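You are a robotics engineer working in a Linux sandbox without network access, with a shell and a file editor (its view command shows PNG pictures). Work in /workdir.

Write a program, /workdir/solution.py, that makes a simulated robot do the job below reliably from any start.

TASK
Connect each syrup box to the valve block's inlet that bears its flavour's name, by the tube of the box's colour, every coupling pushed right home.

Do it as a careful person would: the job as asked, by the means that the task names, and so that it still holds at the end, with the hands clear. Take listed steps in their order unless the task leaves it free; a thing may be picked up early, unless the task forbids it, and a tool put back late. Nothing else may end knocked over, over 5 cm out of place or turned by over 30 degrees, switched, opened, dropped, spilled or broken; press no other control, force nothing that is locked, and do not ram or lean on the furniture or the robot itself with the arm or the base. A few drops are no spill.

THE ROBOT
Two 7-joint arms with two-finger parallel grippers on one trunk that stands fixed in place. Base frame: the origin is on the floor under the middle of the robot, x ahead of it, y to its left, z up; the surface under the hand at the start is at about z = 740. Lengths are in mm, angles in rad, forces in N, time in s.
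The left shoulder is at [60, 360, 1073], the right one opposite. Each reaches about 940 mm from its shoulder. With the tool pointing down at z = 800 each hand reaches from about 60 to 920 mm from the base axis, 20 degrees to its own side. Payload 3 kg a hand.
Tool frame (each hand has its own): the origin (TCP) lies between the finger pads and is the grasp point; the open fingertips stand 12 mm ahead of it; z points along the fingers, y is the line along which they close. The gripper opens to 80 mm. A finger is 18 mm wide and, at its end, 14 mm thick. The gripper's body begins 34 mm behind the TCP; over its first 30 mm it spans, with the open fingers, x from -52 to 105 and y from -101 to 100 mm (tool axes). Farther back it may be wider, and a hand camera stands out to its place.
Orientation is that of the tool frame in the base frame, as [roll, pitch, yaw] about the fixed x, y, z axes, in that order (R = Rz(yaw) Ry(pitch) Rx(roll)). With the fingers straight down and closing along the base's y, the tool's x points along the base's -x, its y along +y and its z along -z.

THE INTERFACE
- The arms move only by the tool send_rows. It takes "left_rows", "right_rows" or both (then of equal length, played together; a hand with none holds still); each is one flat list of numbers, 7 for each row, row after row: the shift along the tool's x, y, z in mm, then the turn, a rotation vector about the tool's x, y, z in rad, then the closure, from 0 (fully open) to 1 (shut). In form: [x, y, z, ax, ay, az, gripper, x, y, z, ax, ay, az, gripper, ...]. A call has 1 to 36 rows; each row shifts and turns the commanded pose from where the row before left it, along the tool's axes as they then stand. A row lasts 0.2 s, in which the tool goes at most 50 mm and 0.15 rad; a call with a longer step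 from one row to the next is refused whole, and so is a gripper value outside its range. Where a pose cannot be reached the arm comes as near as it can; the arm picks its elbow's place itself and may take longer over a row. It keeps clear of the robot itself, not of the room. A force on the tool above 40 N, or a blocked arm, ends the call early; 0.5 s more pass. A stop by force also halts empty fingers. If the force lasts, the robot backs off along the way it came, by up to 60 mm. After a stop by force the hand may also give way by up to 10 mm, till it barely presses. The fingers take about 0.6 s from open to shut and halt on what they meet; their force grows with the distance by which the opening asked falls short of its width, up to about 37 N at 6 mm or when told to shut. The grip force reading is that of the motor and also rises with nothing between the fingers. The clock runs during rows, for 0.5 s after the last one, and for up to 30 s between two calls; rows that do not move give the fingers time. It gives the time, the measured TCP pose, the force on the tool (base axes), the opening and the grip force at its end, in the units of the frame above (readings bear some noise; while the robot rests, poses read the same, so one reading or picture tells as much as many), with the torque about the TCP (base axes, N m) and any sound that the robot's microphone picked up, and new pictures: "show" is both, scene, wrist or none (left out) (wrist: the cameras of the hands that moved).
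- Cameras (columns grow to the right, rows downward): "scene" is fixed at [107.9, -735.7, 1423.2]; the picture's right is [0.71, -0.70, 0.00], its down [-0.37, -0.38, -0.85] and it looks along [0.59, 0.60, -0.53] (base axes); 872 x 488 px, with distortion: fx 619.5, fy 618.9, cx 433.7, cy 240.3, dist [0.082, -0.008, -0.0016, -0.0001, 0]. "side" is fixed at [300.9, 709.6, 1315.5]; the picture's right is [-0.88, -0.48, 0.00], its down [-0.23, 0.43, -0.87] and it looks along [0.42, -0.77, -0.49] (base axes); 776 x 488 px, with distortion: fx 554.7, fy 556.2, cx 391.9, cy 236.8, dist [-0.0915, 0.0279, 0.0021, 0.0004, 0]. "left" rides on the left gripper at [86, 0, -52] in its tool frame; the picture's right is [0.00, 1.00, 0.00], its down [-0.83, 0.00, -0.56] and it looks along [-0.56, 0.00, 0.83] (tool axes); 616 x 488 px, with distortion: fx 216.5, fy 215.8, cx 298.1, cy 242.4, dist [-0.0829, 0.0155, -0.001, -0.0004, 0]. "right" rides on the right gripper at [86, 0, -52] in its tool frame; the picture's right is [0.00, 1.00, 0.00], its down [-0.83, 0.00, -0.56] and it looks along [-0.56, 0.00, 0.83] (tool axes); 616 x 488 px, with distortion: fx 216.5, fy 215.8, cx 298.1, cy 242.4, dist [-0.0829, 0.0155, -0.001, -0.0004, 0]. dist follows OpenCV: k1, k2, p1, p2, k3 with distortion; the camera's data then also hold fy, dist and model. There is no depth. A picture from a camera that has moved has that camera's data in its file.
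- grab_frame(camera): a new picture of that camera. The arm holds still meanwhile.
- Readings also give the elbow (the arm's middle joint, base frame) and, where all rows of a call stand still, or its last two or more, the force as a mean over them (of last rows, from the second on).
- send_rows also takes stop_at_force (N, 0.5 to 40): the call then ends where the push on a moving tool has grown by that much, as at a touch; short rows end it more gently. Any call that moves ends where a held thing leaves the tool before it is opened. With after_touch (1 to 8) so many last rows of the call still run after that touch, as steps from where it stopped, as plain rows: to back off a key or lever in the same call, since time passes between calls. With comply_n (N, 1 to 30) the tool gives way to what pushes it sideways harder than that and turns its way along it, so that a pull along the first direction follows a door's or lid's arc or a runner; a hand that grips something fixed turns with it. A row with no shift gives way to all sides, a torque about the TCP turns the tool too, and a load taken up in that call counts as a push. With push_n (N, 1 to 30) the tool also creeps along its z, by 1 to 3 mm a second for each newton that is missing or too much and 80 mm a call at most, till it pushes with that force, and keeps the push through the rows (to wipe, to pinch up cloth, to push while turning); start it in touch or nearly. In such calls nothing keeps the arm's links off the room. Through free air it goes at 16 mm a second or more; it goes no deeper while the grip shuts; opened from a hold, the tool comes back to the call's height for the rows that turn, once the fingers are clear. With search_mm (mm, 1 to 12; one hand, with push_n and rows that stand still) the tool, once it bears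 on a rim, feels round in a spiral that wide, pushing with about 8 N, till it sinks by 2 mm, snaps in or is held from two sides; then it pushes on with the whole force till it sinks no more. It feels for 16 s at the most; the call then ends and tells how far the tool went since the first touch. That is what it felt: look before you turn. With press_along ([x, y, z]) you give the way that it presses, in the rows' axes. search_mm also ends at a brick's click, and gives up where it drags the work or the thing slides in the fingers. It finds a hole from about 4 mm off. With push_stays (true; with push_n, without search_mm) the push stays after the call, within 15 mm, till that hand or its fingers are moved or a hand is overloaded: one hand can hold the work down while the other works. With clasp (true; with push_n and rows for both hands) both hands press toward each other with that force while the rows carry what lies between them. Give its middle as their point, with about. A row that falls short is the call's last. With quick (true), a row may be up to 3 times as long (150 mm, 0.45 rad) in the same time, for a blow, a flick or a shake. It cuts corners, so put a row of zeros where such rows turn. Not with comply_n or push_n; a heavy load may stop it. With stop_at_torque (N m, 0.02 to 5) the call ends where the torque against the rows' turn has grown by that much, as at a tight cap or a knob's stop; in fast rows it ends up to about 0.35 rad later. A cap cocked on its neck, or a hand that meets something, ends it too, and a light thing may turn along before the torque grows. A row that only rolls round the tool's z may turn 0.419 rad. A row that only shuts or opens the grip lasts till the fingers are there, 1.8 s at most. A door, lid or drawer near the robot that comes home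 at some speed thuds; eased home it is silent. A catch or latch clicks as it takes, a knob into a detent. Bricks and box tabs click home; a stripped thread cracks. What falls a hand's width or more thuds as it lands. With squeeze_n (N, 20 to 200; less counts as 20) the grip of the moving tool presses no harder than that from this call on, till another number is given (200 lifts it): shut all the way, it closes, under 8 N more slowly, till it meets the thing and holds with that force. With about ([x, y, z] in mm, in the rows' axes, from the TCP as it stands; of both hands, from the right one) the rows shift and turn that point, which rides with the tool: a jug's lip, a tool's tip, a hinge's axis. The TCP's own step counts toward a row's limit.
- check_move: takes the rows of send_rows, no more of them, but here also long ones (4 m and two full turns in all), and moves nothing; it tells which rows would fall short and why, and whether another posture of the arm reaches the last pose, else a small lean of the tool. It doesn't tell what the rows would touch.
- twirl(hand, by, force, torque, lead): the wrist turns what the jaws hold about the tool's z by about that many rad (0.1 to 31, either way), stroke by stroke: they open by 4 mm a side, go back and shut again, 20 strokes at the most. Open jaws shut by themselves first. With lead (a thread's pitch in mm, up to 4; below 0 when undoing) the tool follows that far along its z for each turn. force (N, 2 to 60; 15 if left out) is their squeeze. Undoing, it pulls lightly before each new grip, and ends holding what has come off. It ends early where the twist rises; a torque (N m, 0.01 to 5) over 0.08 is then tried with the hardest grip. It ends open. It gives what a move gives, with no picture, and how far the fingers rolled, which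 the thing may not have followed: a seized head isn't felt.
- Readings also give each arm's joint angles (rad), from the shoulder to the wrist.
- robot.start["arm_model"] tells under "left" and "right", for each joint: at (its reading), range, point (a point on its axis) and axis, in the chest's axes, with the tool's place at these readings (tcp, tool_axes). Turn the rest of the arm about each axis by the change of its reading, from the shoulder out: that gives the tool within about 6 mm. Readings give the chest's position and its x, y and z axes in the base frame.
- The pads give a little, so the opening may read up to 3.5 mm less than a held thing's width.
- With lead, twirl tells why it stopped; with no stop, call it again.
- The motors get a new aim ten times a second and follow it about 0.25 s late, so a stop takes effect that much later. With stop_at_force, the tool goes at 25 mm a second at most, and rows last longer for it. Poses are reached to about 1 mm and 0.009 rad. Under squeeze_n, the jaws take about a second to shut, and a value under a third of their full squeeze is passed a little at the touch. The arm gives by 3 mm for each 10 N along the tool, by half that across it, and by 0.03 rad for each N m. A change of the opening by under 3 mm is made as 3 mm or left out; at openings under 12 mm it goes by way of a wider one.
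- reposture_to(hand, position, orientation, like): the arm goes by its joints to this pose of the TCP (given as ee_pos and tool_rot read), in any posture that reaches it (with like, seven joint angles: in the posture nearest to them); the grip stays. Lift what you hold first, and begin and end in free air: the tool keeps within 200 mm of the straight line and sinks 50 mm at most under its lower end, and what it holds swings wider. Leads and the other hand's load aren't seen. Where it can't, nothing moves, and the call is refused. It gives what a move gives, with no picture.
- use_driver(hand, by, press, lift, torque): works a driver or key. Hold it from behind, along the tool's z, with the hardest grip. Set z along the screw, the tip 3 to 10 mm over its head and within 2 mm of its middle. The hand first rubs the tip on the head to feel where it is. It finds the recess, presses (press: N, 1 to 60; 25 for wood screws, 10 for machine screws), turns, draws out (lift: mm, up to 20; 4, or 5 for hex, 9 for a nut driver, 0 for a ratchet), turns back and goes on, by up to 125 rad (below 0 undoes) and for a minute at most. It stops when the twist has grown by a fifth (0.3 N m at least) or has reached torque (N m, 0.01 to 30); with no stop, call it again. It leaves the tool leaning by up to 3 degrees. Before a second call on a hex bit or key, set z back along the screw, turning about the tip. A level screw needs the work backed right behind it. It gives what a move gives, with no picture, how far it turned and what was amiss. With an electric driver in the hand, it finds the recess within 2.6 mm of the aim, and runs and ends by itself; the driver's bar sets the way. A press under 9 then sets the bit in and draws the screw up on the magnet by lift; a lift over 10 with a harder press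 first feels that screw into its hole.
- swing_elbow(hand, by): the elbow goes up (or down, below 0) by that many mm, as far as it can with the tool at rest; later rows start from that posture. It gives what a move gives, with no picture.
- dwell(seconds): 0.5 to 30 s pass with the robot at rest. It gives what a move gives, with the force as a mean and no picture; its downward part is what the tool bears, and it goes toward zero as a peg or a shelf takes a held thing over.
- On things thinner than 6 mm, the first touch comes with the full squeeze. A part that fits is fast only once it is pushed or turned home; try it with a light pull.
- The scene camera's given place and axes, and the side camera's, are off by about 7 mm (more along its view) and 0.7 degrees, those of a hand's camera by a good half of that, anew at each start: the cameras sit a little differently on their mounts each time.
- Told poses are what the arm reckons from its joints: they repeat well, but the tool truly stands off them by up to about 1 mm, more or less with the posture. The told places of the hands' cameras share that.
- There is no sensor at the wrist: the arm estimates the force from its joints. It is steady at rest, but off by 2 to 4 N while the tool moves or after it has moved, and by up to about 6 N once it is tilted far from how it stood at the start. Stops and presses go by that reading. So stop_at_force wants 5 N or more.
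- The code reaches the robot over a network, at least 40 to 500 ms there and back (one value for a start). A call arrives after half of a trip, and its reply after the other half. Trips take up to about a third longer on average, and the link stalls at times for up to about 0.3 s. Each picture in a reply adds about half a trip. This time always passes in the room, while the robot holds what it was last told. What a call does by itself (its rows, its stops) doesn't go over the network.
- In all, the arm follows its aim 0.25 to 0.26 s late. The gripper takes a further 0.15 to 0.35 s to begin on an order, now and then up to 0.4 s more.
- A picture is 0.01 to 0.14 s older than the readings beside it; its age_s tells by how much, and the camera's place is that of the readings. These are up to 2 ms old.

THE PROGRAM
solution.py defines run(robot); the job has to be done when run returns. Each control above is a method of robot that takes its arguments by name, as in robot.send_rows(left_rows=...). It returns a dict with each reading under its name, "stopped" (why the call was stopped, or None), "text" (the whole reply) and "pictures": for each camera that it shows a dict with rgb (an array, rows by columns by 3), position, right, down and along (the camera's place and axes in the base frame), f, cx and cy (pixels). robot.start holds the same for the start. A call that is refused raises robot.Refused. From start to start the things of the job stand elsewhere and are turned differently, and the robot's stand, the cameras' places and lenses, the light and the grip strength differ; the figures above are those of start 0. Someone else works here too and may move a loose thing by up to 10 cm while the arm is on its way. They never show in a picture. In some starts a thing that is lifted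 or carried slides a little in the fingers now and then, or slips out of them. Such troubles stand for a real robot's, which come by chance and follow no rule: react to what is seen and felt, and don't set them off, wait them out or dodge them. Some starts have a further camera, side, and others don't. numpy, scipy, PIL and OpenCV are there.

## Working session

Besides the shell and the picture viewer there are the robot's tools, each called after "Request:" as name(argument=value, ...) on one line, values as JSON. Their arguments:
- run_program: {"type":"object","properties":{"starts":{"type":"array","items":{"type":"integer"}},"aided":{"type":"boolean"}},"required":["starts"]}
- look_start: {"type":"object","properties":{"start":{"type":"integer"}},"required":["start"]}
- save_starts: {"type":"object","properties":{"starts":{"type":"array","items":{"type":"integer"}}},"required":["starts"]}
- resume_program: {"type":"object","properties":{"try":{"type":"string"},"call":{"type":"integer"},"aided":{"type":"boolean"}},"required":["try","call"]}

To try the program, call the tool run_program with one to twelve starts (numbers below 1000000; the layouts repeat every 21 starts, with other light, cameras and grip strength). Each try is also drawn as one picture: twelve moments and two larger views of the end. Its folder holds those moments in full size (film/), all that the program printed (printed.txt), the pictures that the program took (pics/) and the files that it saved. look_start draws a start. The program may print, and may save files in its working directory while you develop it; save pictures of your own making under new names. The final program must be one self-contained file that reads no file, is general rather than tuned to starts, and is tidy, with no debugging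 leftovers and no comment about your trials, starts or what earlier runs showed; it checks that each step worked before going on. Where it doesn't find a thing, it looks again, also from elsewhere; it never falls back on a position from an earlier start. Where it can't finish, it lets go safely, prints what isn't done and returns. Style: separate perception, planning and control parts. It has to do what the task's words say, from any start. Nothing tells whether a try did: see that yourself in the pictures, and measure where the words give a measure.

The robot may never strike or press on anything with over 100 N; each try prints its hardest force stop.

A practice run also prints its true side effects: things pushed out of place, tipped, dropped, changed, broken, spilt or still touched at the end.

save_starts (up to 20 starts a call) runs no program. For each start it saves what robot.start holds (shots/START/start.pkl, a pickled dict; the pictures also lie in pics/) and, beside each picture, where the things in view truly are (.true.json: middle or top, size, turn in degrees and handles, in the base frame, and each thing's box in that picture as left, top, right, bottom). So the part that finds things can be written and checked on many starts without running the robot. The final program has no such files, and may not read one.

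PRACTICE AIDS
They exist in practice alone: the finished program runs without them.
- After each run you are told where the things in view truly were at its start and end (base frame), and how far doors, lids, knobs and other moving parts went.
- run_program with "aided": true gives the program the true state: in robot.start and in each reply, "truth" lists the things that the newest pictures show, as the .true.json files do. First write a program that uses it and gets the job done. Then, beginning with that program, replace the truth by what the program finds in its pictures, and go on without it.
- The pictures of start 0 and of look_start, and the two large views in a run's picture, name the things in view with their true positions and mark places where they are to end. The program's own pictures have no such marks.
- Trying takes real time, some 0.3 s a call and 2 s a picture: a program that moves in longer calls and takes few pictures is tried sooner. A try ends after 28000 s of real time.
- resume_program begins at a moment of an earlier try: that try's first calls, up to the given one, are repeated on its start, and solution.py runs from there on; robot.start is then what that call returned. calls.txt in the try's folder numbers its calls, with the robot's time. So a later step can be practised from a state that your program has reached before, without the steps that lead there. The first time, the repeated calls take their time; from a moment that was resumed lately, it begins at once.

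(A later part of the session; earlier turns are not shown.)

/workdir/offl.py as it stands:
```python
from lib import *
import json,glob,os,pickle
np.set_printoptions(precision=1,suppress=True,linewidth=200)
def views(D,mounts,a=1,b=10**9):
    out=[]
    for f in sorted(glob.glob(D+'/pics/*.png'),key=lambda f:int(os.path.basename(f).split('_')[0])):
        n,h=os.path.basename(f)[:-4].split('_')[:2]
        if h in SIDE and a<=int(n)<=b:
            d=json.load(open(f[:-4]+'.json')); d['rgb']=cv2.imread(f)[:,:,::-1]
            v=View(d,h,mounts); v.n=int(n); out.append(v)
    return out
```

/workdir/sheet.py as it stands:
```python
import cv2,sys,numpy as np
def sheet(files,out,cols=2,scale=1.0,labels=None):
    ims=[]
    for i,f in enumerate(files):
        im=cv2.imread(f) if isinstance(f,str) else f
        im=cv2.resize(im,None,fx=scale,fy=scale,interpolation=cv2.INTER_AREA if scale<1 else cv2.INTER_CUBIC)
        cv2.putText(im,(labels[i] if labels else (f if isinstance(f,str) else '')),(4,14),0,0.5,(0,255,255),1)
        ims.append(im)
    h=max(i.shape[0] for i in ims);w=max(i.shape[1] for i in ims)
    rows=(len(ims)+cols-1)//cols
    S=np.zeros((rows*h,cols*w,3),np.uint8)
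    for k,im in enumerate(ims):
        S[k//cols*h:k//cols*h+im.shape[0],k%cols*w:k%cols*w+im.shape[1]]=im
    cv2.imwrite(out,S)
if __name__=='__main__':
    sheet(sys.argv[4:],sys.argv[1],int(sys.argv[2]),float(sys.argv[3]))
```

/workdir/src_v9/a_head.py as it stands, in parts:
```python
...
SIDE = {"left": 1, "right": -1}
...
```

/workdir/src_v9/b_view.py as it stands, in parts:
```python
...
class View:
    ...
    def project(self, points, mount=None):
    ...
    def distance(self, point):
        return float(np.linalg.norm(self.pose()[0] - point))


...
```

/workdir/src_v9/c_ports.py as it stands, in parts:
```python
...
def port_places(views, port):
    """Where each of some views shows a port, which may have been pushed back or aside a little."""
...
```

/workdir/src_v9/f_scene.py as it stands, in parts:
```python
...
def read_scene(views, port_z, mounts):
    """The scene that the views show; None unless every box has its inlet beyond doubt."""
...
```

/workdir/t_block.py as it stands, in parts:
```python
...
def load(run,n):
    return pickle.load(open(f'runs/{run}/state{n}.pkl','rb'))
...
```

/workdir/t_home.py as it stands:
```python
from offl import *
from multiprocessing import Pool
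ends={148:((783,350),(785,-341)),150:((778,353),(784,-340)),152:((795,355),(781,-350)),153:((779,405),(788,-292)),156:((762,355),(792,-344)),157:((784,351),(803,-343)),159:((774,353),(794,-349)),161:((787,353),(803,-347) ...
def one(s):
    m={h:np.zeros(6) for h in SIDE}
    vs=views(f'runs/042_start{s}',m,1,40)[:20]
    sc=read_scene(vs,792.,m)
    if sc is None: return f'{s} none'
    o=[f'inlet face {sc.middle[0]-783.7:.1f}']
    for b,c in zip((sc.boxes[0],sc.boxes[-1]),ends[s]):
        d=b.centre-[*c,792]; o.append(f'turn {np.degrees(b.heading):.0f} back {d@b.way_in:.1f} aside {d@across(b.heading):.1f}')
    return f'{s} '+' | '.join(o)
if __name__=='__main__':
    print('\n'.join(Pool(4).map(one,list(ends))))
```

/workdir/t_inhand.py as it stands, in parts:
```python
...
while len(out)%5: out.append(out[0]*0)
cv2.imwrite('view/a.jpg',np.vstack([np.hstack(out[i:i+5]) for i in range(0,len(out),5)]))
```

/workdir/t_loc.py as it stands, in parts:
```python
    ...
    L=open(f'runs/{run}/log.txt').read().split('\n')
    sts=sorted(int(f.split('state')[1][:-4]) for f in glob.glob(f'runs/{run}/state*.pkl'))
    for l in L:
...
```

Request:
run_program(starts=[168,170,172,175,176,179,181,184,187,5003,77777,900012], aided=false)

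```text
start 168: the program ran to its end; ended at 1817 s after 613 calls; force stops 0; side effects: none; picture: runs/044_start168/film.png
truly, at the start (base frame, mm): red tube middle [730.0, 8.0, 744.0]; red coupling middle [718.0, 281.0, 748.0], turned 100.0 degrees; red coupling middle [769.0, -263.0, 748.0], turned 71.0 degrees; yellow tube middle [654.0, -217.0, 744.0]; yellow coupling middle [610.0, 52.0, 748.0], turned 9.0 degrees; yellow coupling middle [711.0, -484.0, 748.0], turned 50.0 degrees; green tube middle [773.0, -106.0, 744.0]; green coupling middle [749.0, 167.0, 748.0], turned 91.0 degrees; green coupling middle [794.0, -379.0, 748.0], turned 15.0 degrees; blue tube middle [698.0, -114.0, 744.0]; blue coupling middle [702.0, 160.0, 748.0], turned 43.0 degrees; blue coupling middle [711.0, -387.0, 748.0], turned 48.0 degrees; purple tube middle [649.0, 3.0, 744.0]; purple coupling middle [635.0, 276.0, 748.0], turned 17.0 degrees; purple coupling middle [643.0, -271.0, 748.0], turned -95.0 degrees; tonic syrup box middle [880.0, 190.0, 840.0], turned -90.0 degrees
truly, at the end (base frame, mm): red tube middle [683.0, 147.0, 770.0]; red coupling middle [784.0, -16.0, 792.0], turned 22.0 degrees; red coupling middle [824.0, 305.0, 792.0], turned 94.0 degrees; yellow tube middle [659.0, 45.0, 765.0]; yellow coupling middle [784.0, -100.0, 792.0], turned 70.0 degrees; yellow coupling middle [784.0, 190.0, 792.0], turned 120.0 degrees; green tube middle [655.0, -52.0, 764.0]; green coupling middle [784.0, 80.0, 792.0], turned 18.0 degrees; green coupling middle [784.0, -184.0, 792.0], turned -174.0 degrees; blue tube middle [649.0, -170.0, 768.0]; blue coupling middle [784.0, -280.0, 792.0], turned 164.0 degrees; blue coupling middle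 [784.0, -58.0, 792.0], turned 128.0 degrees; purple tube middle [666.0, -270.0, 767.0]; purple coupling middle [812.0, -392.0, 792.0], turned 86.0 degrees; purple coupling middle [784.0, -142.0, 792.0], turned -110.0 degrees

start 170: the program ran to its end; ended at 1797 s after 640 calls; force stops 0; side effects: none; picture: runs/044_start170/film.png
truly, at the start (base frame, mm): red tube middle [724.0, 10.0, 744.0]; red coupling middle [727.0, 284.0, 748.0], turned 92.0 degrees; red coupling middle [720.0, -264.0, 748.0], turned 8.0 degrees; yellow tube middle [625.0, -12.0, 744.0]; yellow coupling middle [636.0, 262.0, 748.0], turned -1.0 degrees; yellow coupling middle [612.0, -286.0, 748.0], turned 173.0 degrees; green tube middle [759.0, -105.0, 744.0]; green coupling middle [762.0, 169.0, 748.0], turned 86.0 degrees; green coupling middle [753.0, -379.0, 748.0], turned 8.0 degrees; blue tube middle [691.0, -121.0, 744.0]; blue coupling middle [704.0, 153.0, 748.0], turned 20.0 degrees; blue coupling middle [678.0, -394.0, 748.0], turned 11.0 degrees; purple tube middle [677.0, 23.0, 744.0]; purple coupling middle [686.0, 296.0, 748.0], turned 1.0 degrees; purple coupling middle [670.0, -251.0, 748.0], turned 168.0 degrees; lagoon syrup box middle [880.0, -280.0, 840.0], turned -90.0 degrees
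truly, at the end (base frame, mm): red tube middle [661.0, 142.0, 769.0]; red coupling middle [784.0, -16.0, 792.0], turned 3.0 degrees; red coupling middle [783.0, 300.0, 791.0], turned 107.0 degrees; yellow tube middle [657.0, 47.0, 768.0]; yellow coupling middle [783.0, -100.0, 792.0], turned 46.0 degrees; yellow coupling middle [784.0, 190.0, 792.0], turned 88.0 degrees; green tube middle [654.0, -53.0, 765.0]; green coupling middle [784.0, 80.0, 792.0], turned -89.0 degrees; green coupling middle [784.0, -184.0, 792.0], turned -91.0 degrees; blue tube middle [649.0, -171.0, 769.0]; blue coupling middle [784.0, -280.0, 792.0], turned 92.0 degrees; blue coupling middle [784.0, -58.0, 792.0], turned 102.0 degrees; purple tube middle [654.0, -270.0, 766.0]; purple coupling middle [785.0, -394.0, 792.0], turned 87.0 degrees; purple coupling middle [784.0, -142.0, 792.0], turned 124.0 degrees

start 172: the program ran to its end; ended at 1780 s after 659 calls; force stops 0; side effects: none; picture: runs/044_start172/film.png
truly, at the start (base frame, mm): red tube middle [732.0, 126.0, 744.0]; red coupling middle [734.0, 400.0, 748.0], turned 98.0 degrees; red coupling middle [751.0, -147.0, 748.0], turned 58.0 degrees; yellow tube middle [605.0, 45.0, 744.0]; yellow coupling middle [591.0, 316.0, 748.0], turned -1.0 degrees; yellow coupling middle [662.0, -222.0, 748.0], turned 155.0 degrees; green tube middle [767.0, -11.0, 744.0]; green coupling middle [771.0, 263.0, 748.0], turned 76.0 degrees; green coupling middle [762.0, -285.0, 748.0], turned 16.0 degrees; blue tube middle [706.0, -38.0, 744.0]; blue coupling middle [692.0, 236.0, 748.0], turned 58.0 degrees; blue coupling middle [723.0, -311.0, 748.0], turned 67.0 degrees; purple tube middle [626.0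, 79.0, 746.0]; purple coupling middle [680.0, 348.0, 748.0], turned 18.0 degrees; purple coupling middle [575.0, -190.0, 748.0], turned -139.0 degrees; lagoon syrup box middle [880.0, -130.0, 840.0], turned -90.0 degrees
truly, at the end (base frame, mm): red tube middle [659.0, 267.0, 766.0]; red coupling middle [784.0, 134.0, 792.0], turned 16.0 degrees; red coupling middle [780.0, 443.0, 792.0], turned 120.0 degrees; yellow tube middle [658.0, 196.0, 766.0]; yellow coupling middle [783.0, 50.0, 792.0], turned 60.0 degrees; yellow coupling middle [784.0, 340.0, 792.0], turned 102.0 degrees; green tube middle [655.0, 98.0, 765.0]; green coupling middle [784.0, 230.0, 792.0], turned -14.0 degrees; green coupling middle [784.0, -34.0, 792.0], turned -98.0 degrees; blue tube middle [649.0, -21.0, 769.0]; blue coupling middle [784.0, -130.0, 792.0], turned 90.0 degrees; blue coupling middle [783.0, 92.0, 792.0], turned -91.0 degrees; purple tube middle [651.0, -118.0, 766.0]; purple coupling middle [777.0, -249.0, 792.0], turned 57.0 degrees; purple coupling middle [784.0, 8.0, 792.0], turned 116.0 degrees; cola syrup box middle [862.0, 493.0, 840.0], turned -59.0 degrees

start 175: the program ran to its end; ended at 1747 s after 632 calls; force stops 0; side effects: none; picture: runs/044_start175/film.png
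truly, at the start (base frame, mm): red tube middle [732.0, 63.0, 744.0]; red coupling middle [739.0, 337.0, 748.0], turned 93.0 degrees; red coupling middle [724.0, -211.0, 748.0], turned 7.0 degrees; yellow tube middle [608.0, -111.0, 744.0]; yellow coupling middle [570.0, 160.0, 748.0], turned 26.0 degrees; yellow coupling middle [643.0, -383.0, 748.0], turned 164.0 degrees; green tube middle [757.0, -89.0, 744.0]; green coupling middle [765.0, 185.0, 748.0], turned 94.0 degrees; green coupling middle [747.0, -363.0, 748.0], turned 7.0 degrees; blue tube middle [699.0, -48.0, 744.0]; blue coupling middle [696.0, 226.0, 748.0], turned 25.0 degrees; blue coupling middle [701.0, -322.0, 748.0], turned 13.0 degrees; purple tube middle [630.0, 67.0, 745.0]; purple coupling middle [658.0, 339.0, 748.0], turned 1.0 degrees; purple coupling middle [564.0, -197.0, 748.0], turned -114.0 degrees; tonic syrup box middle [880.0, 240.0, 840.0], turned -90.0 degrees
truly, at the end (base frame, mm): red tube middle [679.0, 192.0, 769.0]; red coupling middle [784.0, 34.0, 792.0], turned 93.0 degrees; red coupling middle [817.0, 354.0, 792.0], turned 101.0 degrees; yellow tube middle [658.0, 95.0, 765.0]; yellow coupling middle [784.0, -50.0, 792.0], turned -3.0 degrees; yellow coupling middle [783.0, 240.0, 792.0], turned 104.0 degrees; green tube middle [655.0, -3.0, 764.0]; green coupling middle [783.0, 130.0, 792.0], turned 45.0 degrees; green coupling middle [784.0, -134.0, 792.0], turned -132.0 degrees; blue tube middle [649.0, -121.0, 768.0]; blue coupling middle [783.0, -230.0, 792.0], turned -86.0 degrees; blue coupling middle [784.0, -8.0, 792.0], turned 144.0 degrees; purple tube middle [652.0, -217.0, 766.0]; purple coupling middle [784.0, -340.0, 792.0], turned 80.0 degrees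; purple coupling middle [783.0, -92.0, 792.0], turned -123.0 degrees

start 176: the program ran to its end; ended at 1563 s after 615 calls; force stops 0; side effects: none; picture: runs/044_start176/film.png
truly, at the start (base frame, mm): red tube middle [743.0, 35.0, 744.0]; red coupling middle [768.0, 308.0, 748.0], turned 85.0 degrees; red coupling middle [718.0, -238.0, 748.0], turned 3.0 degrees; yellow tube middle [622.0, -37.0, 744.0]; yellow coupling middle [622.0, 237.0, 748.0], turned 1.0 degrees; yellow coupling middle [620.0, -311.0, 748.0], turned 175.0 degrees; green tube middle [758.0, -59.0, 744.0]; green coupling middle [770.0, 214.0, 748.0], turned 125.0 degrees; green coupling middle [744.0, -333.0, 748.0], turned 15.0 degrees; blue tube middle [703.0, -68.0, 744.0]; blue coupling middle [694.0, 205.0, 748.0], turned 27.0 degrees; blue coupling middle [711.0, -342.0, 748.0], turned 35.0 degrees; purple tube middle [652.0, 83.0, 744.0]; purple coupling middle [641.0, 357.0, 748.0], turned 5.0 degrees; purple coupling middle [666.0, -191.0, 748.0], turned 172.0 degrees
truly, at the end (base frame, mm): red tube middle [662.0, 193.0, 768.0]; red coupling middle [784.0, 34.0, 792.0], turned -30.0 degrees; red coupling middle [782.0, 353.0, 792.0], turned 103.0 degrees; yellow tube middle [658.0, 95.0, 766.0]; yellow coupling middle [784.0, -50.0, 792.0], turned 70.0 degrees; yellow coupling middle [784.0, 240.0, 792.0], turned 102.0 degrees; green tube middle [654.0, -2.0, 764.0]; green coupling middle [783.0, 130.0, 792.0], turned -60.0 degrees; green coupling middle [783.0, -134.0, 792.0], turned -93.0 degrees; blue tube middle [649.0, -121.0, 768.0]; blue coupling middle [784.0, -230.0, 791.0], turned 69.0 degrees; blue coupling middle [784.0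, -8.0, 792.0], turned 87.0 degrees; purple tube middle [657.0, -221.0, 766.0]; purple coupling middle [790.0, -348.0, 792.0], turned 77.0 degrees; purple coupling middle [784.0, -92.0, 792.0], turned 117.0 degrees

start 179: the program ran to its end; ended at 1988 s after 725 calls; force stops 0; side effects: none; picture: runs/044_start179/film.png
truly, at the start (base frame, mm): red tube middle [725.0, 77.0, 744.0]; red coupling middle [730.0, 351.0, 748.0], turned 94.0 degrees; red coupling middle [721.0, -197.0, 748.0], turned 7.0 degrees; yellow tube middle [605.0, -71.0, 744.0]; yellow coupling middle [627.0, 202.0, 748.0], turned -3.0 degrees; yellow coupling middle [580.0, -344.0, 748.0], turned 170.0 degrees; green tube middle [748.0, -44.0, 744.0]; green coupling middle [743.0, 230.0, 748.0], turned 97.0 degrees; green coupling middle [750.0, -318.0, 748.0], turned 10.0 degrees; blue tube middle [693.0, -61.0, 744.0]; blue coupling middle [693.0, 213.0, 748.0], turned 24.0 degrees; blue coupling middle [693.0, -336.0, 748.0], turned 13.0 degrees; purple tube middle [631.0, 45.0, 744.0]; purple coupling middle [644.0, 319.0, 748.0], turned 0.0 degrees; purple coupling middle [620.0, -229.0, 748.0], turned 167.0 degrees
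truly, at the end (base frame, mm): red tube middle [658.0, 182.0, 769.0]; red coupling middle [783.0, 35.0, 792.0], turned -53.0 degrees; red coupling middle [782.0, 349.0, 792.0], turned 109.0 degrees; yellow tube middle [657.0, 96.0, 770.0]; yellow coupling middle [783.0, 240.0, 792.0], turned 90.0 degrees; yellow coupling middle [783.0, -49.0, 792.0], turned 89.0 degrees; green tube middle [653.0, 2.0, 766.0]; green coupling middle [784.0, 130.0, 792.0], turned -90.0 degrees; green coupling middle [781.0, -133.0, 792.0], turned -91.0 degrees; blue tube middle [648.0, -121.0, 769.0]; blue coupling middle [784.0, -230.0, 792.0], turned 79.0 degrees; blue coupling middle [783.0, -7.0, 792.0], turned 155.0 degrees; purple tube middle [648.0, -218.0, 766.0]; purple coupling middle [773.0, -348.0, 792.0], turned -36.0 degrees; purple coupling middle [781.0, -91.0, 792.0], turned 159.0 degrees
Looking again, since the coupling did not snap into the port.

start 181: the program ran to its end; ended at 1629 s after 628 calls; force stops 0; side effects: none; picture: runs/044_start181/film.png
truly, at the start (base frame, mm): red tube middle [729.0, 27.0, 744.0]; red coupling middle [735.0, 301.0, 748.0], turned 93.0 degrees; red coupling middle [722.0, -247.0, 748.0], turned 7.0 degrees; yellow tube middle [654.0, -111.0, 744.0]; yellow coupling middle [640.0, 162.0, 748.0], turned 4.0 degrees; yellow coupling middle [666.0, -385.0, 748.0], turned 178.0 degrees; green tube middle [753.0, -76.0, 744.0]; green coupling middle [768.0, 197.0, 748.0], turned 93.0 degrees; green coupling middle [736.0, -350.0, 748.0], turned 6.0 degrees; blue tube middle [705.0, -89.0, 744.0]; blue coupling middle [706.0, 185.0, 748.0], turned 24.0 degrees; blue coupling middle [704.0, -363.0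, 748.0], turned 13.0 degrees; purple tube middle [611.0, -34.0, 744.0]; purple coupling middle [608.0, 240.0, 748.0], turned 4.0 degrees; purple coupling middle [617.0, -308.0, 748.0], turned 170.0 degrees; tonic syrup box middle [880.0, 190.0, 840.0], turned -90.0 degrees
truly, at the end (base frame, mm): red tube middle [675.0, 139.0, 770.0]; red coupling middle [784.0, -16.0, 792.0], turned -89.0 degrees; red coupling middle [812.0, 306.0, 792.0], turned 105.0 degrees; yellow tube middle [658.0, 45.0, 767.0]; yellow coupling middle [784.0, -100.0, 792.0], turned 74.0 degrees; yellow coupling middle [784.0, 190.0, 792.0], turned 104.0 degrees; green tube middle [654.0, -52.0, 765.0]; green coupling middle [784.0, 80.0, 792.0], turned -89.0 degrees; green coupling middle [784.0, -184.0, 792.0], turned -91.0 degrees; blue tube middle [648.0, -171.0, 769.0]; blue coupling middle [783.0, -280.0, 792.0], turned 87.0 degrees; blue coupling middle [784.0, -58.0, 792.0], turned 99.0 degrees; purple tube middle [667.0, -265.0, 767.0]; purple coupling middle [814.0, -394.0, 792.0], turned 79.0 degrees; purple coupling middle [784.0, -142.0, 792.0], turned 108.0 degrees

start 184: the program ran to its end; ended at 1654 s after 647 calls; force stops 0; side effects: none; picture: runs/044_start184/film.png
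truly, at the start (base frame, mm): red tube middle [736.0, 98.0, 744.0]; red coupling middle [753.0, 371.0, 748.0], turned 91.0 degrees; red coupling middle [718.0, -176.0, 748.0], turned 5.0 degrees; yellow tube middle [608.0, -101.0, 744.0]; yellow coupling middle [616.0, 173.0, 748.0], turned 7.0 degrees; yellow coupling middle [595.0, -374.0, 748.0], turned 56.0 degrees; green tube middle [760.0, -106.0, 744.0]; green coupling middle [755.0, 168.0, 748.0], turned 97.0 degrees; green coupling middle [764.0, -380.0, 748.0], turned 10.0 degrees; blue tube middle [696.0, -147.0, 744.0]; blue coupling middle [701.0, 127.0, 748.0], turned 23.0 degrees; blue coupling middle [690.0, -421.0, 748.0], turned 12.0 degrees; purple tube middle [631.0, 11.0, 746.0]; purple coupling middle [680.0, 280.0, 748.0], turned -2.0 degrees; purple coupling middle [537.0, -243.0, 748.0], turned -180.0 degrees; lime syrup box middle [880.0, 130.0, 840.0], turned -90.0 degrees
truly, at the end (base frame, mm): red tube middle [662.0, 192.0, 767.0]; red coupling middle [784.0, 34.0, 792.0], turned 70.0 degrees; red coupling middle [784.0, 350.0, 791.0], turned 126.0 degrees; yellow tube middle [658.0, 95.0, 765.0]; yellow coupling middle [783.0, -50.0, 792.0], turned 43.0 degrees; yellow coupling middle [784.0, 240.0, 792.0], turned 119.0 degrees; green tube middle [655.0, -2.0, 764.0]; green coupling middle [784.0, 130.0, 792.0], turned 66.0 degrees; green coupling middle [783.0, -134.0, 792.0], turned -119.0 degrees; blue tube middle [649.0, -122.0, 768.0]; blue coupling middle [784.0, -230.0, 792.0], turned 92.0 degrees; blue coupling middle [783.0, -8.0, 792.0], turned 90.0 degrees; purple tube middle [652.0, -215.0, 766.0]; purple coupling middle [782.0, -345.0, 792.0], turned 84.0 degrees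; purple coupling middle [784.0, -92.0, 792.0], turned 104.0 degrees

start 187: the program ran to its end; ended at 1437 s after 585 calls; force stops 0; side effects: none; picture: runs/044_start187/film.png
truly, at the start (base frame, mm): red tube middle [720.0, -3.0, 744.0]; red coupling middle [716.0, 271.0, 748.0], turned 93.0 degrees; red coupling middle [723.0, -277.0, 748.0], turned 9.0 degrees; yellow tube middle [637.0, 9.0, 744.0]; yellow coupling middle [635.0, 283.0, 748.0], turned 2.0 degrees; yellow coupling middle [636.0, -265.0, 748.0], turned 176.0 degrees; green tube middle [752.0, -85.0, 744.0]; green coupling middle [752.0, 189.0, 748.0], turned 86.0 degrees; green coupling middle [749.0, -359.0, 748.0], turned 9.0 degrees; blue tube middle [689.0, -125.0, 744.0]; blue coupling middle [691.0, 149.0, 748.0], turned 38.0 degrees; blue coupling middle [684.0, -400.0, 748.0], turned 33.0 degrees; purple tube middle [673.0, 40.0, 744.0]; purple coupling middle [679.0, 314.0, 748.0], turned 15.0 degrees; purple coupling middle [654.0, -234.0, 748.0], turned 66.0 degrees; cola syrup box middle [845.0, 312.0, 840.0], turned -82.0 degrees
truly, at the end (base frame, mm): red tube middle [644.0, 132.0, 769.0]; red coupling middle [784.0, -16.0, 792.0], turned 69.0 degrees; red coupling middle [750.0, 299.0, 792.0], turned 110.0 degrees; yellow tube middle [657.0, 46.0, 768.0]; yellow coupling middle [783.0, -100.0, 792.0], turned 70.0 degrees; yellow coupling middle [784.0, 190.0, 792.0], turned -97.0 degrees; green tube middle [653.0, -52.0, 766.0]; green coupling middle [784.0, 80.0, 792.0], turned -89.0 degrees; green coupling middle [783.0, -184.0, 792.0], turned -91.0 degrees; blue tube middle [648.0, -172.0, 769.0]; blue coupling middle [784.0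, -280.0, 792.0], turned 75.0 degrees; blue coupling middle [783.0, -58.0, 792.0], turned 88.0 degrees; purple tube middle [652.0, -268.0, 766.0]; purple coupling middle [784.0, -390.0, 792.0], turned 80.0 degrees; purple coupling middle [784.0, -142.0, 792.0], turned 130.0 degrees

start 5003: the program ran to its end; ended at 1808 s after 687 calls; force stops 0; side effects: none; picture: runs/044_start5003/film.png
truly, at the start (base frame, mm): red tube middle [729.0, 22.0, 745.0]; red coupling middle [704.0, 294.0, 748.0], turned -79.0 degrees; red coupling middle [731.0, -252.0, 748.0], turned 17.0 degrees; yellow tube middle [611.0, -93.0, 744.0]; yellow coupling middle [620.0, 181.0, 748.0], turned 11.0 degrees; yellow coupling middle [599.0, -367.0, 748.0], turned 176.0 degrees; green tube middle [749.0, -73.0, 744.0]; green coupling middle [754.0, 201.0, 748.0], turned 88.0 degrees; green coupling middle [741.0, -347.0, 748.0], turned 8.0 degrees; blue tube middle [701.0, -70.0, 745.0]; blue coupling middle [699.0, 203.0, 748.0], turned -84.0 degrees; blue coupling middle [671.0, -342.0, 748.0], turned 5.0 degrees; purple tube middle [677.0, 114.0, 745.0]; purple coupling middle [744.0, 378.0, 748.0], turned 11.0 degrees; purple coupling middle [557.0, -130.0, 748.0], turned -125.0 degrees; berry syrup box middle [877.0, -345.0, 840.0], turned -87.0 degrees
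truly, at the end (base frame, mm): red tube middle [668.0, 197.0, 768.0]; red coupling middle [784.0, 34.0, 792.0], turned 57.0 degrees; red coupling middle [794.0, 356.0, 791.0], turned 113.0 degrees; yellow tube middle [659.0, 96.0, 765.0]; yellow coupling middle [784.0, -50.0, 792.0], turned -66.0 degrees; yellow coupling middle [784.0, 240.0, 792.0], turned -108.0 degrees; green tube middle [655.0, -3.0, 763.0]; green coupling middle [784.0, 130.0, 792.0], turned 52.0 degrees; green coupling middle [784.0, -134.0, 792.0], turned -165.0 degrees; blue tube middle [649.0, -121.0, 767.0]; blue coupling middle [783.0, -230.0, 792.0], turned 81.0 degrees; blue coupling middle [784.0, -8.0, 792.0], turned 116.0 degrees; purple tube middle [652.0, -224.0, 766.0]; purple coupling middle [780.0, -350.0, 792.0], turned 94.0 degrees; purple coupling middle [783.0, -92.0, 792.0], turned -107.0 degrees
Looking again, since the tube slipped out of the fingers.
Looking again, since the coupling was not seen where it was expected.

start 77777: the program ran to its end; ended at 1692 s after 685 calls; force stops 0; side effects: none; picture: runs/044_start77777/film.png
truly, at the start (base frame, mm): red tube middle [735.0, 33.0, 744.0]; red coupling middle [752.0, 306.0, 748.0], turned 85.0 degrees; red coupling middle [718.0, -241.0, 748.0], turned 29.0 degrees; yellow tube middle [602.0, -100.0, 744.0]; yellow coupling middle [601.0, 174.0, 748.0], turned 1.0 degrees; yellow coupling middle [600.0, -374.0, 748.0], turned 175.0 degrees; green tube middle [744.0, -149.0, 744.0]; green coupling middle [760.0, 125.0, 748.0], turned 84.0 degrees; green coupling middle [725.0, -422.0, 748.0], turned 6.0 degrees; blue tube middle [714.0, -46.0, 745.0]; blue coupling middle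 [769.0, 221.0, 748.0], turned -110.0 degrees; blue coupling middle [699.0, -318.0, 748.0], turned 17.0 degrees; purple tube middle [686.0, 56.0, 744.0]; purple coupling middle [710.0, 329.0, 748.0], turned -1.0 degrees; purple coupling middle [665.0, -217.0, 748.0], turned 139.0 degrees; lagoon syrup box middle [880.0, -230.0, 840.0], turned -90.0 degrees
truly, at the end (base frame, mm): red tube middle [664.0, 193.0, 767.0]; red coupling middle [784.0, 34.0, 792.0], turned 74.0 degrees; red coupling middle [787.0, 353.0, 792.0], turned 104.0 degrees; yellow tube middle [658.0, 96.0, 765.0]; yellow coupling middle [784.0, -50.0, 792.0], turned 36.0 degrees; yellow coupling middle [784.0, 240.0, 792.0], turned 97.0 degrees; green tube middle [655.0, -3.0, 765.0]; green coupling middle [784.0, 130.0, 792.0], turned -27.0 degrees; green coupling middle [783.0, -134.0, 792.0], turned -103.0 degrees; blue tube middle [650.0, -120.0, 766.0]; blue coupling middle [784.0, -230.0, 792.0], turned 88.0 degrees; blue coupling middle [784.0, -8.0, 792.0], turned 114.0 degrees; purple tube middle [662.0, -219.0, 769.0]; purple coupling middle [803.0, -347.0, 792.0], turned 90.0 degrees; purple coupling middle [784.0, -92.0, 792.0], turned 110.0 degrees

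start 900012: the program ran to its end; ended at 1732 s after 674 calls; force stops 0; side effects: none; picture: runs/044_start900012/film.png
truly, at the start (base frame, mm): red tube middle [721.0, 137.0, 744.0]; red coupling middle [723.0, 411.0, 748.0], turned 97.0 degrees; red coupling middle [719.0, -137.0, 748.0], turned 9.0 degrees; yellow tube middle [622.0, -44.0, 744.0]; yellow coupling middle [643.0, 229.0, 748.0], turned -3.0 degrees; yellow coupling middle [598.0, -317.0, 748.0], turned 171.0 degrees; green tube middle [752.0, -44.0, 744.0]; green coupling middle [760.0, 229.0, 748.0], turned 83.0 degrees; green coupling middle [742.0, -318.0, 748.0], turned 7.0 degrees; blue tube middle [697.0, -30.0, 746.0]; blue coupling middle [668.0, 242.0, 748.0], turned -79.0 degrees; blue coupling middle [702.0, -304.0, 748.0], turned 53.0 degrees; purple tube middle [687.0, 56.0, 744.0]; purple coupling middle [707.0, 330.0, 748.0], turned 18.0 degrees; purple coupling middle [671.0, -217.0, 748.0], turned 107.0 degrees; lagoon syrup box middle [880.0, -180.0, 840.0], turned -90.0 degrees
truly, at the end (base frame, mm): red tube middle [659.0, 237.0, 767.0]; red coupling middle [784.0, 84.0, 792.0], turned 47.0 degrees; red coupling middle [779.0, 399.0, 792.0], turned -117.0 degrees; yellow tube middle [659.0, 145.0, 765.0]; yellow coupling middle [784.0, 0.0, 792.0], turned 41.0 degrees; yellow coupling middle [784.0, 290.0, 792.0], turned 137.0 degrees; green tube middle [655.0, 47.0, 764.0]; green coupling middle [784.0, 180.0, 792.0], turned -15.0 degrees; green coupling middle [784.0, -84.0, 792.0], turned 149.0 degrees; blue tube middle [649.0, -71.0, 766.0]; blue coupling middle [783.0, -180.0, 792.0], turned 83.0 degrees; blue coupling middle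 [784.0, 42.0, 792.0], turned 112.0 degrees; purple tube middle [664.0, -166.0, 768.0]; purple coupling middle [808.0, -297.0, 792.0], turned 83.0 degrees; purple coupling middle [783.0, -42.0, 792.0], turned 109.0 degrees; cola syrup box middle [874.0, 409.0, 840.0], turned -84.0 degrees
```

```bash
cd /workdir && python3 - <<'EOF'
s=open('t_home.py').read()
import re
s=re.sub(r'ends=\{.*\}','ends={168:((824,305),(812,-392)),170:((783,300),(785,-394)),172:((780,443),(777,-249)),175:((817,354),(784,-340)),176:((782,353),(790,-348)),179:((782,349),(773,-348)),181:((812,306),(814,-394)),184:((784,350),(782,-345)),187:((750,299),(784,-390)),5003:((794,356),(780,-350)),77777:((787,353),(803,-347)),900012:((779,399),(808,-297))}',s).replace('042_','044_')
open('t_home2.py','w').write(s)
EOF
OMP_NUM_THREADS=1 python3 t_home2.py; cat > t_179.py <<'EOF'
from offl import *
m={h:np.zeros(6) for h in SIDE}
V=views('runs/044_start179',m)
sc=read_scene(V[:20],792.,m)
print([i.centre for i in sc.inlets], len(V), V[-1].n)
for lo in range(20,len(V),30):
    row=[]
    for i in sc.inlets:
        P=[p-i.centre for v in V[lo:lo+30] if v.distance(i.centre)<290 for p in port_places([v],i)]
        row.append(f'{np.median(P,0)[:2]}x{len(P)}' if P else '-')
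    print(V[lo].n,*row)
print([ (v.n,v.hand) for v in V[-12:]])
EOF
python3 t_179.py
```

```text
168 inlet face 10.7 | turn 2 back 11.7 aside -0.9 | turn -2 back 9.5 aside -0.8
170 inlet face 11.1 | turn 0 back 11.9 aside -0.2 | turn 0 back 11.0 aside -0.4
172 inlet face 11.1 | turn 30 back 10.2 aside 0.8 | turn -0 back 11.7 aside 0.3
175 inlet face 11.1 | turn 8 back 12.2 aside 0.4 | turn 0 back 10.7 aside -0.2
176 inlet face 11.8 | turn 2 back 13.5 aside -0.5 | turn -2 back 11.5 aside 0.5
179 inlet face 11.4 | turn 16 back 10.5 aside 0.8 | turn 1 back 13.5 aside 0.9
181 inlet face 11.0 | turn 13 back 10.4 aside -0.6 | turn -11 back 11.6 aside -0.3
184 inlet face 11.6 | turn 0 back 11.9 aside 0.5 | turn -4 back 11.0 aside -0.2
187 inlet face 11.0 | turn 8 back 10.3 aside 0.2 | turn 0 back 11.0 aside 0.3
5003 inlet face 11.1 | turn 2 back 11.4 aside -0.9 | turn 2 back 11.6 aside -0.0
77777 inlet face 11.7 | turn 2 back 11.7 aside 0.2 | turn -4 back 11.0 aside -0.2
900012 inlet face 11.4 | turn 6 back 10.7 aside -0.0 | turn -8 back 11.8 aside 0.0
[array([795. ,  34.8, 792.5]), array([795. ,  -7.2, 792.5]), array([795. , -49.2, 792.5]), array([795.1, -91.1, 792.5]), array([ 795.2, -133.1,  792.5])] 273 791
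35 [0.1 0.1]x1 [-0.1 -0.4]x2 [ 0.  -0.7]x1 [ 0.5 -1. ]x3 [-0. -1.]x7
96 - - - [ 0.4 -1.2]x2 [ 0.1 -0.8]x8
167 - - - - [ 0.5 -0.9]x6
230 [ 0.2 -0.3]x7 [0.2 0.1]x5 [ 0.4 -0.1]x5 [ 0.4 -0.4]x3 [-0.  -0.4]x6
348 [0.  0.2]x4 [-0.5  0.5]x2 [-0.6  0.5]x2 [-0.5 -1.1]x5 [-0.7 -0.2]x11
458 [0.3 3.2]x1 [-0.2  2.9]x1 - [-1.6  0.3]x1 [-2.1  0.4]x3
542 [-0.1  1.1]x3 [-0.4  0.9]x1 - [-1.2  0.2]x1 [-2.   0.5]x4
641 [-3.3  1.7]x1 - [0.2 0.8]x1 [-1.7  0.6]x3 [-2.5  0.3]x4
765 - - - [-1.  0.]x1 [-1.4  0.1]x3
[(766, 'left'), (768, 'left'), (780, 'left'), (781, 'left'), (782, 'left'), (783, 'left'), (784, 'left'), (786, 'right'), (787, 'right'), (788, 'right'), (789, 'right'), (791, 'right')]
```

```bash
cd /workdir && cat > t_cmp.py <<'EOF'
from offl import *
import re
for lay,k,c in ((8,0,(782,353)),(11,-1,(773,-348))):
    for d in sorted(glob.glob('runs/0*_start*')):
        s=int(d.split('start')[1]); sts=sorted(glob.glob(d+'/state*.pkl'),key=lambda f:int(re.findall(r'state(\d+)',f)[0]))
        if s%21==lay and sts:
            try: b=pickle.load(open(sts[0],'rb'))['scene'].boxes[k]
            except Exception as e: continue
            print(lay,d,b.centre,'back %.1f'%((b.centre-[*c,792])@b.way_in))
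from sheet import sheet
num=lambda f:int(os.path.basename(f).split('_')[0])
ims=[]
for run,k,c in (('176',0,(782,353)),('179',-1,(773,-348))):
    m={h:np.zeros(6) for h in SIDE}; V=views('runs/044_start'+run,m); sc=read_scene(V[:20],792.,m)
    for b in (sc.boxes[k], sc.boxes[1 if k==0 else -2]):
        print(run,'late sightings',[(v.n,(p-b.centre)[:2].round(1).tolist()) for v in V[-90:] if v.distance(b.centre)<270 for p in port_places([v],b)][-6:])
        best=sorted(V[-10:],key=lambda v:v.distance(b.centre))[:2]
        for v in best:
            u,w=v.project(b.centre-12*b.way_in).astype(int); im=cv2.copyMakeBorder(np.ascontiguousarray(v.rgb[:,:,::-1]).astype(np.uint8),60,60,60,60,0)[w+20:w+100,u+20:u+100]
            im=cv2.resize(im,(400,400),interpolation=cv2.INTER_CUBIC); cv2.putText(im,f'{run} pic {v.n}',(5,20),0,0.7,(0,255,255),2); ims.append(im)
cv2.imwrite('view/a.jpg',np.vstack([np.hstack(ims[:4]),np.hstack(ims[4:])]))
EOF
python3 t_cmp.py
```

```text
8 runs/032_start29 [795.2 353.2 792.7] back 13.2
8 runs/034_start92 [794.9 353.7 792.8] back 12.9
8 runs/037_start113 [794.6 354.3 792.6] back 12.7
11 runs/032_start32 [ 785.7 -347.9  792.4] back 12.7
11 runs/034_start95 [ 785.1 -347.3  792.4] back 12.2
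11 runs/037_start116 [ 786.2 -348.4  792.8] back 13.1
11 runs/040_start137 [ 785.2 -348.3  793.4] back 12.1
176 late sightings [(515, [-0.3, 0.8]), (518, [-0.1, -0.1]), (570, [-6.5, 5.0]), (572, [-1.0, 0.2]), (591, [-0.4, 0.2]), (675, [0.1, 0.6])]
176 late sightings [(413, [-2.7, 2.9]), (416, [-0.1, 0.5]), (561, [-0.2, 0.1]), (571, [-0.7, 0.5]), (574, [-1.9, 1.1])]
179 late sightings [(677, [-1.3, -1.4]), (686, [-2.3, 0.5]), (688, [-1.1, 0.6]), (690, [0.0, 0.6]), (707, [0.1, -1.4]), (788, [0.2, -1.1])]
179 late sightings [(509, [1.0, 1.3]), (512, [3.5, 2.6]), (564, [0.7, -0.9]), (679, [-0.5, -1.2]), (688, [-0.8, 0.2])]
```

View /workdir/view/a.jpg

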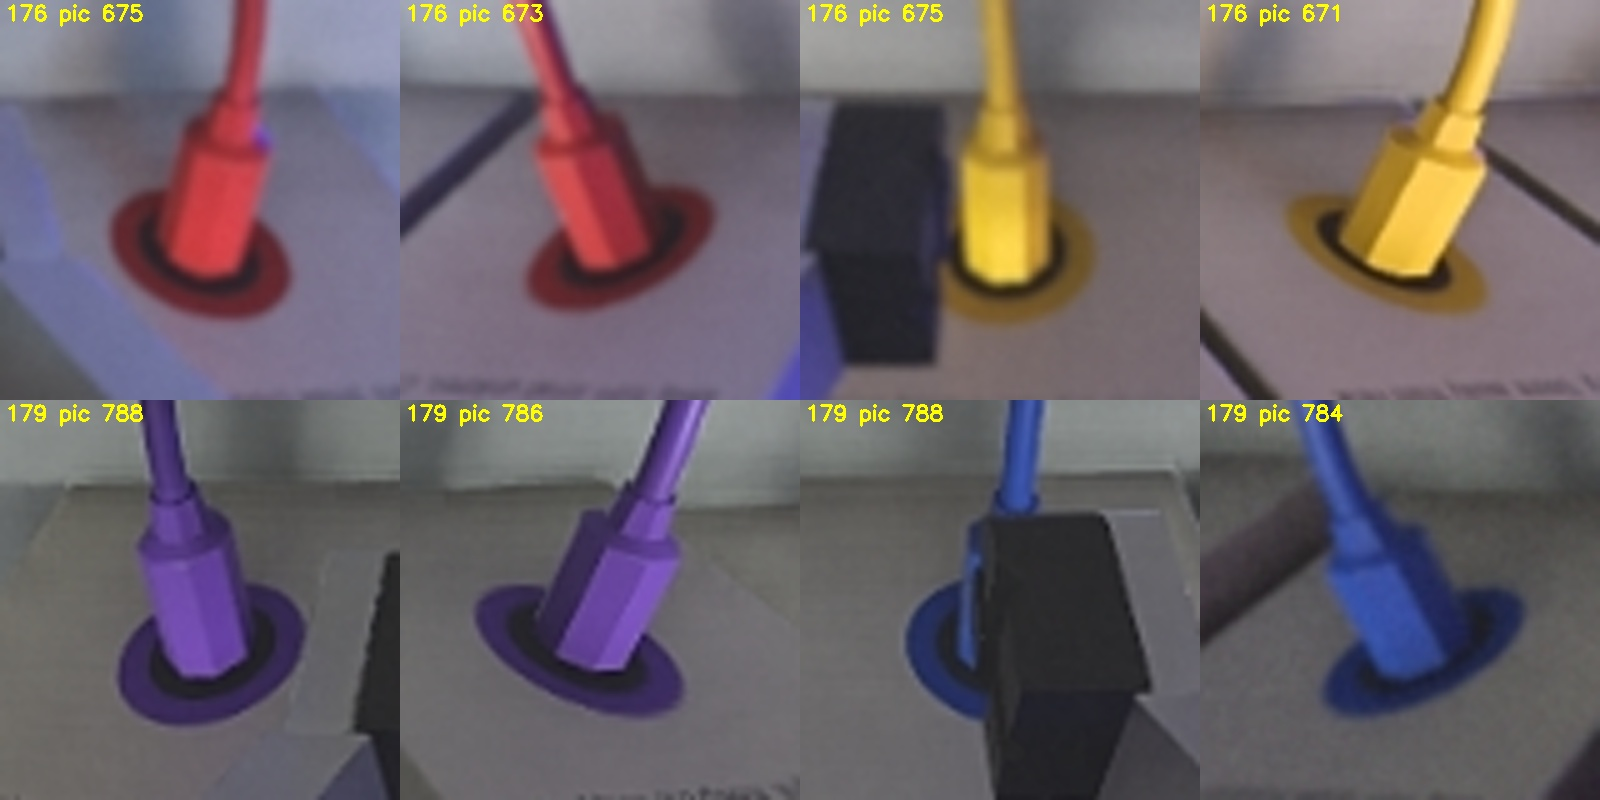

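```bash
cd /workdir && cmp solution.py runs/044_start168/solution.py && cmp solution.py runs/042_start148/solution.py && echo "identical to the tested file"; grep -nE "open\(|pickle|truth|#D|imread|imwrite|\bspy\b|TODO|debug" solution.py; awk 'length>120' solution.py | wc -l; grep -nE "^(import|from) " solution.py; grep -nE "^# [A-Z]" solution.py | cut -c1-110; cat runs/044_*/printed.txt
```

```text
identical to the tested file
0
6:from dataclasses import dataclass, field
7:from itertools import product
9:import cv2
10:import numpy as np
11:from scipy import ndimage
12:from scipy.optimize import least_squares, linear_sum_assignment
13:from scipy.spatial.transform import Rotation
16:# Geometry, and the model of the things
73:# Perception: cameras
148:# Perception: the ports of the boxes and of the valve block
367:# Perception: colours, names and the table's edges
442:# Perception: tubes and couplings
665:# Planning: what is known of the work place, and the room that the hand needs in it
979:# Planning: how to get at a coupling
1209:# How far from where it hung a tube's held end has to be at each height, so that the other end is dragged
1254:# Planning: what to do next
1256:# The loops of connected tubes fill the middle of the table. So the tubes that wait are first
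1408:# Control: one arm
1537:# Control: moving about and looking
1628:# Control: handling couplings
1905:# The job
Looking again, since the coupling did not snap into the port.
Looking again, since the tube slipped out of the fingers.
Looking again, since the coupling was not seen where it was expected.
```

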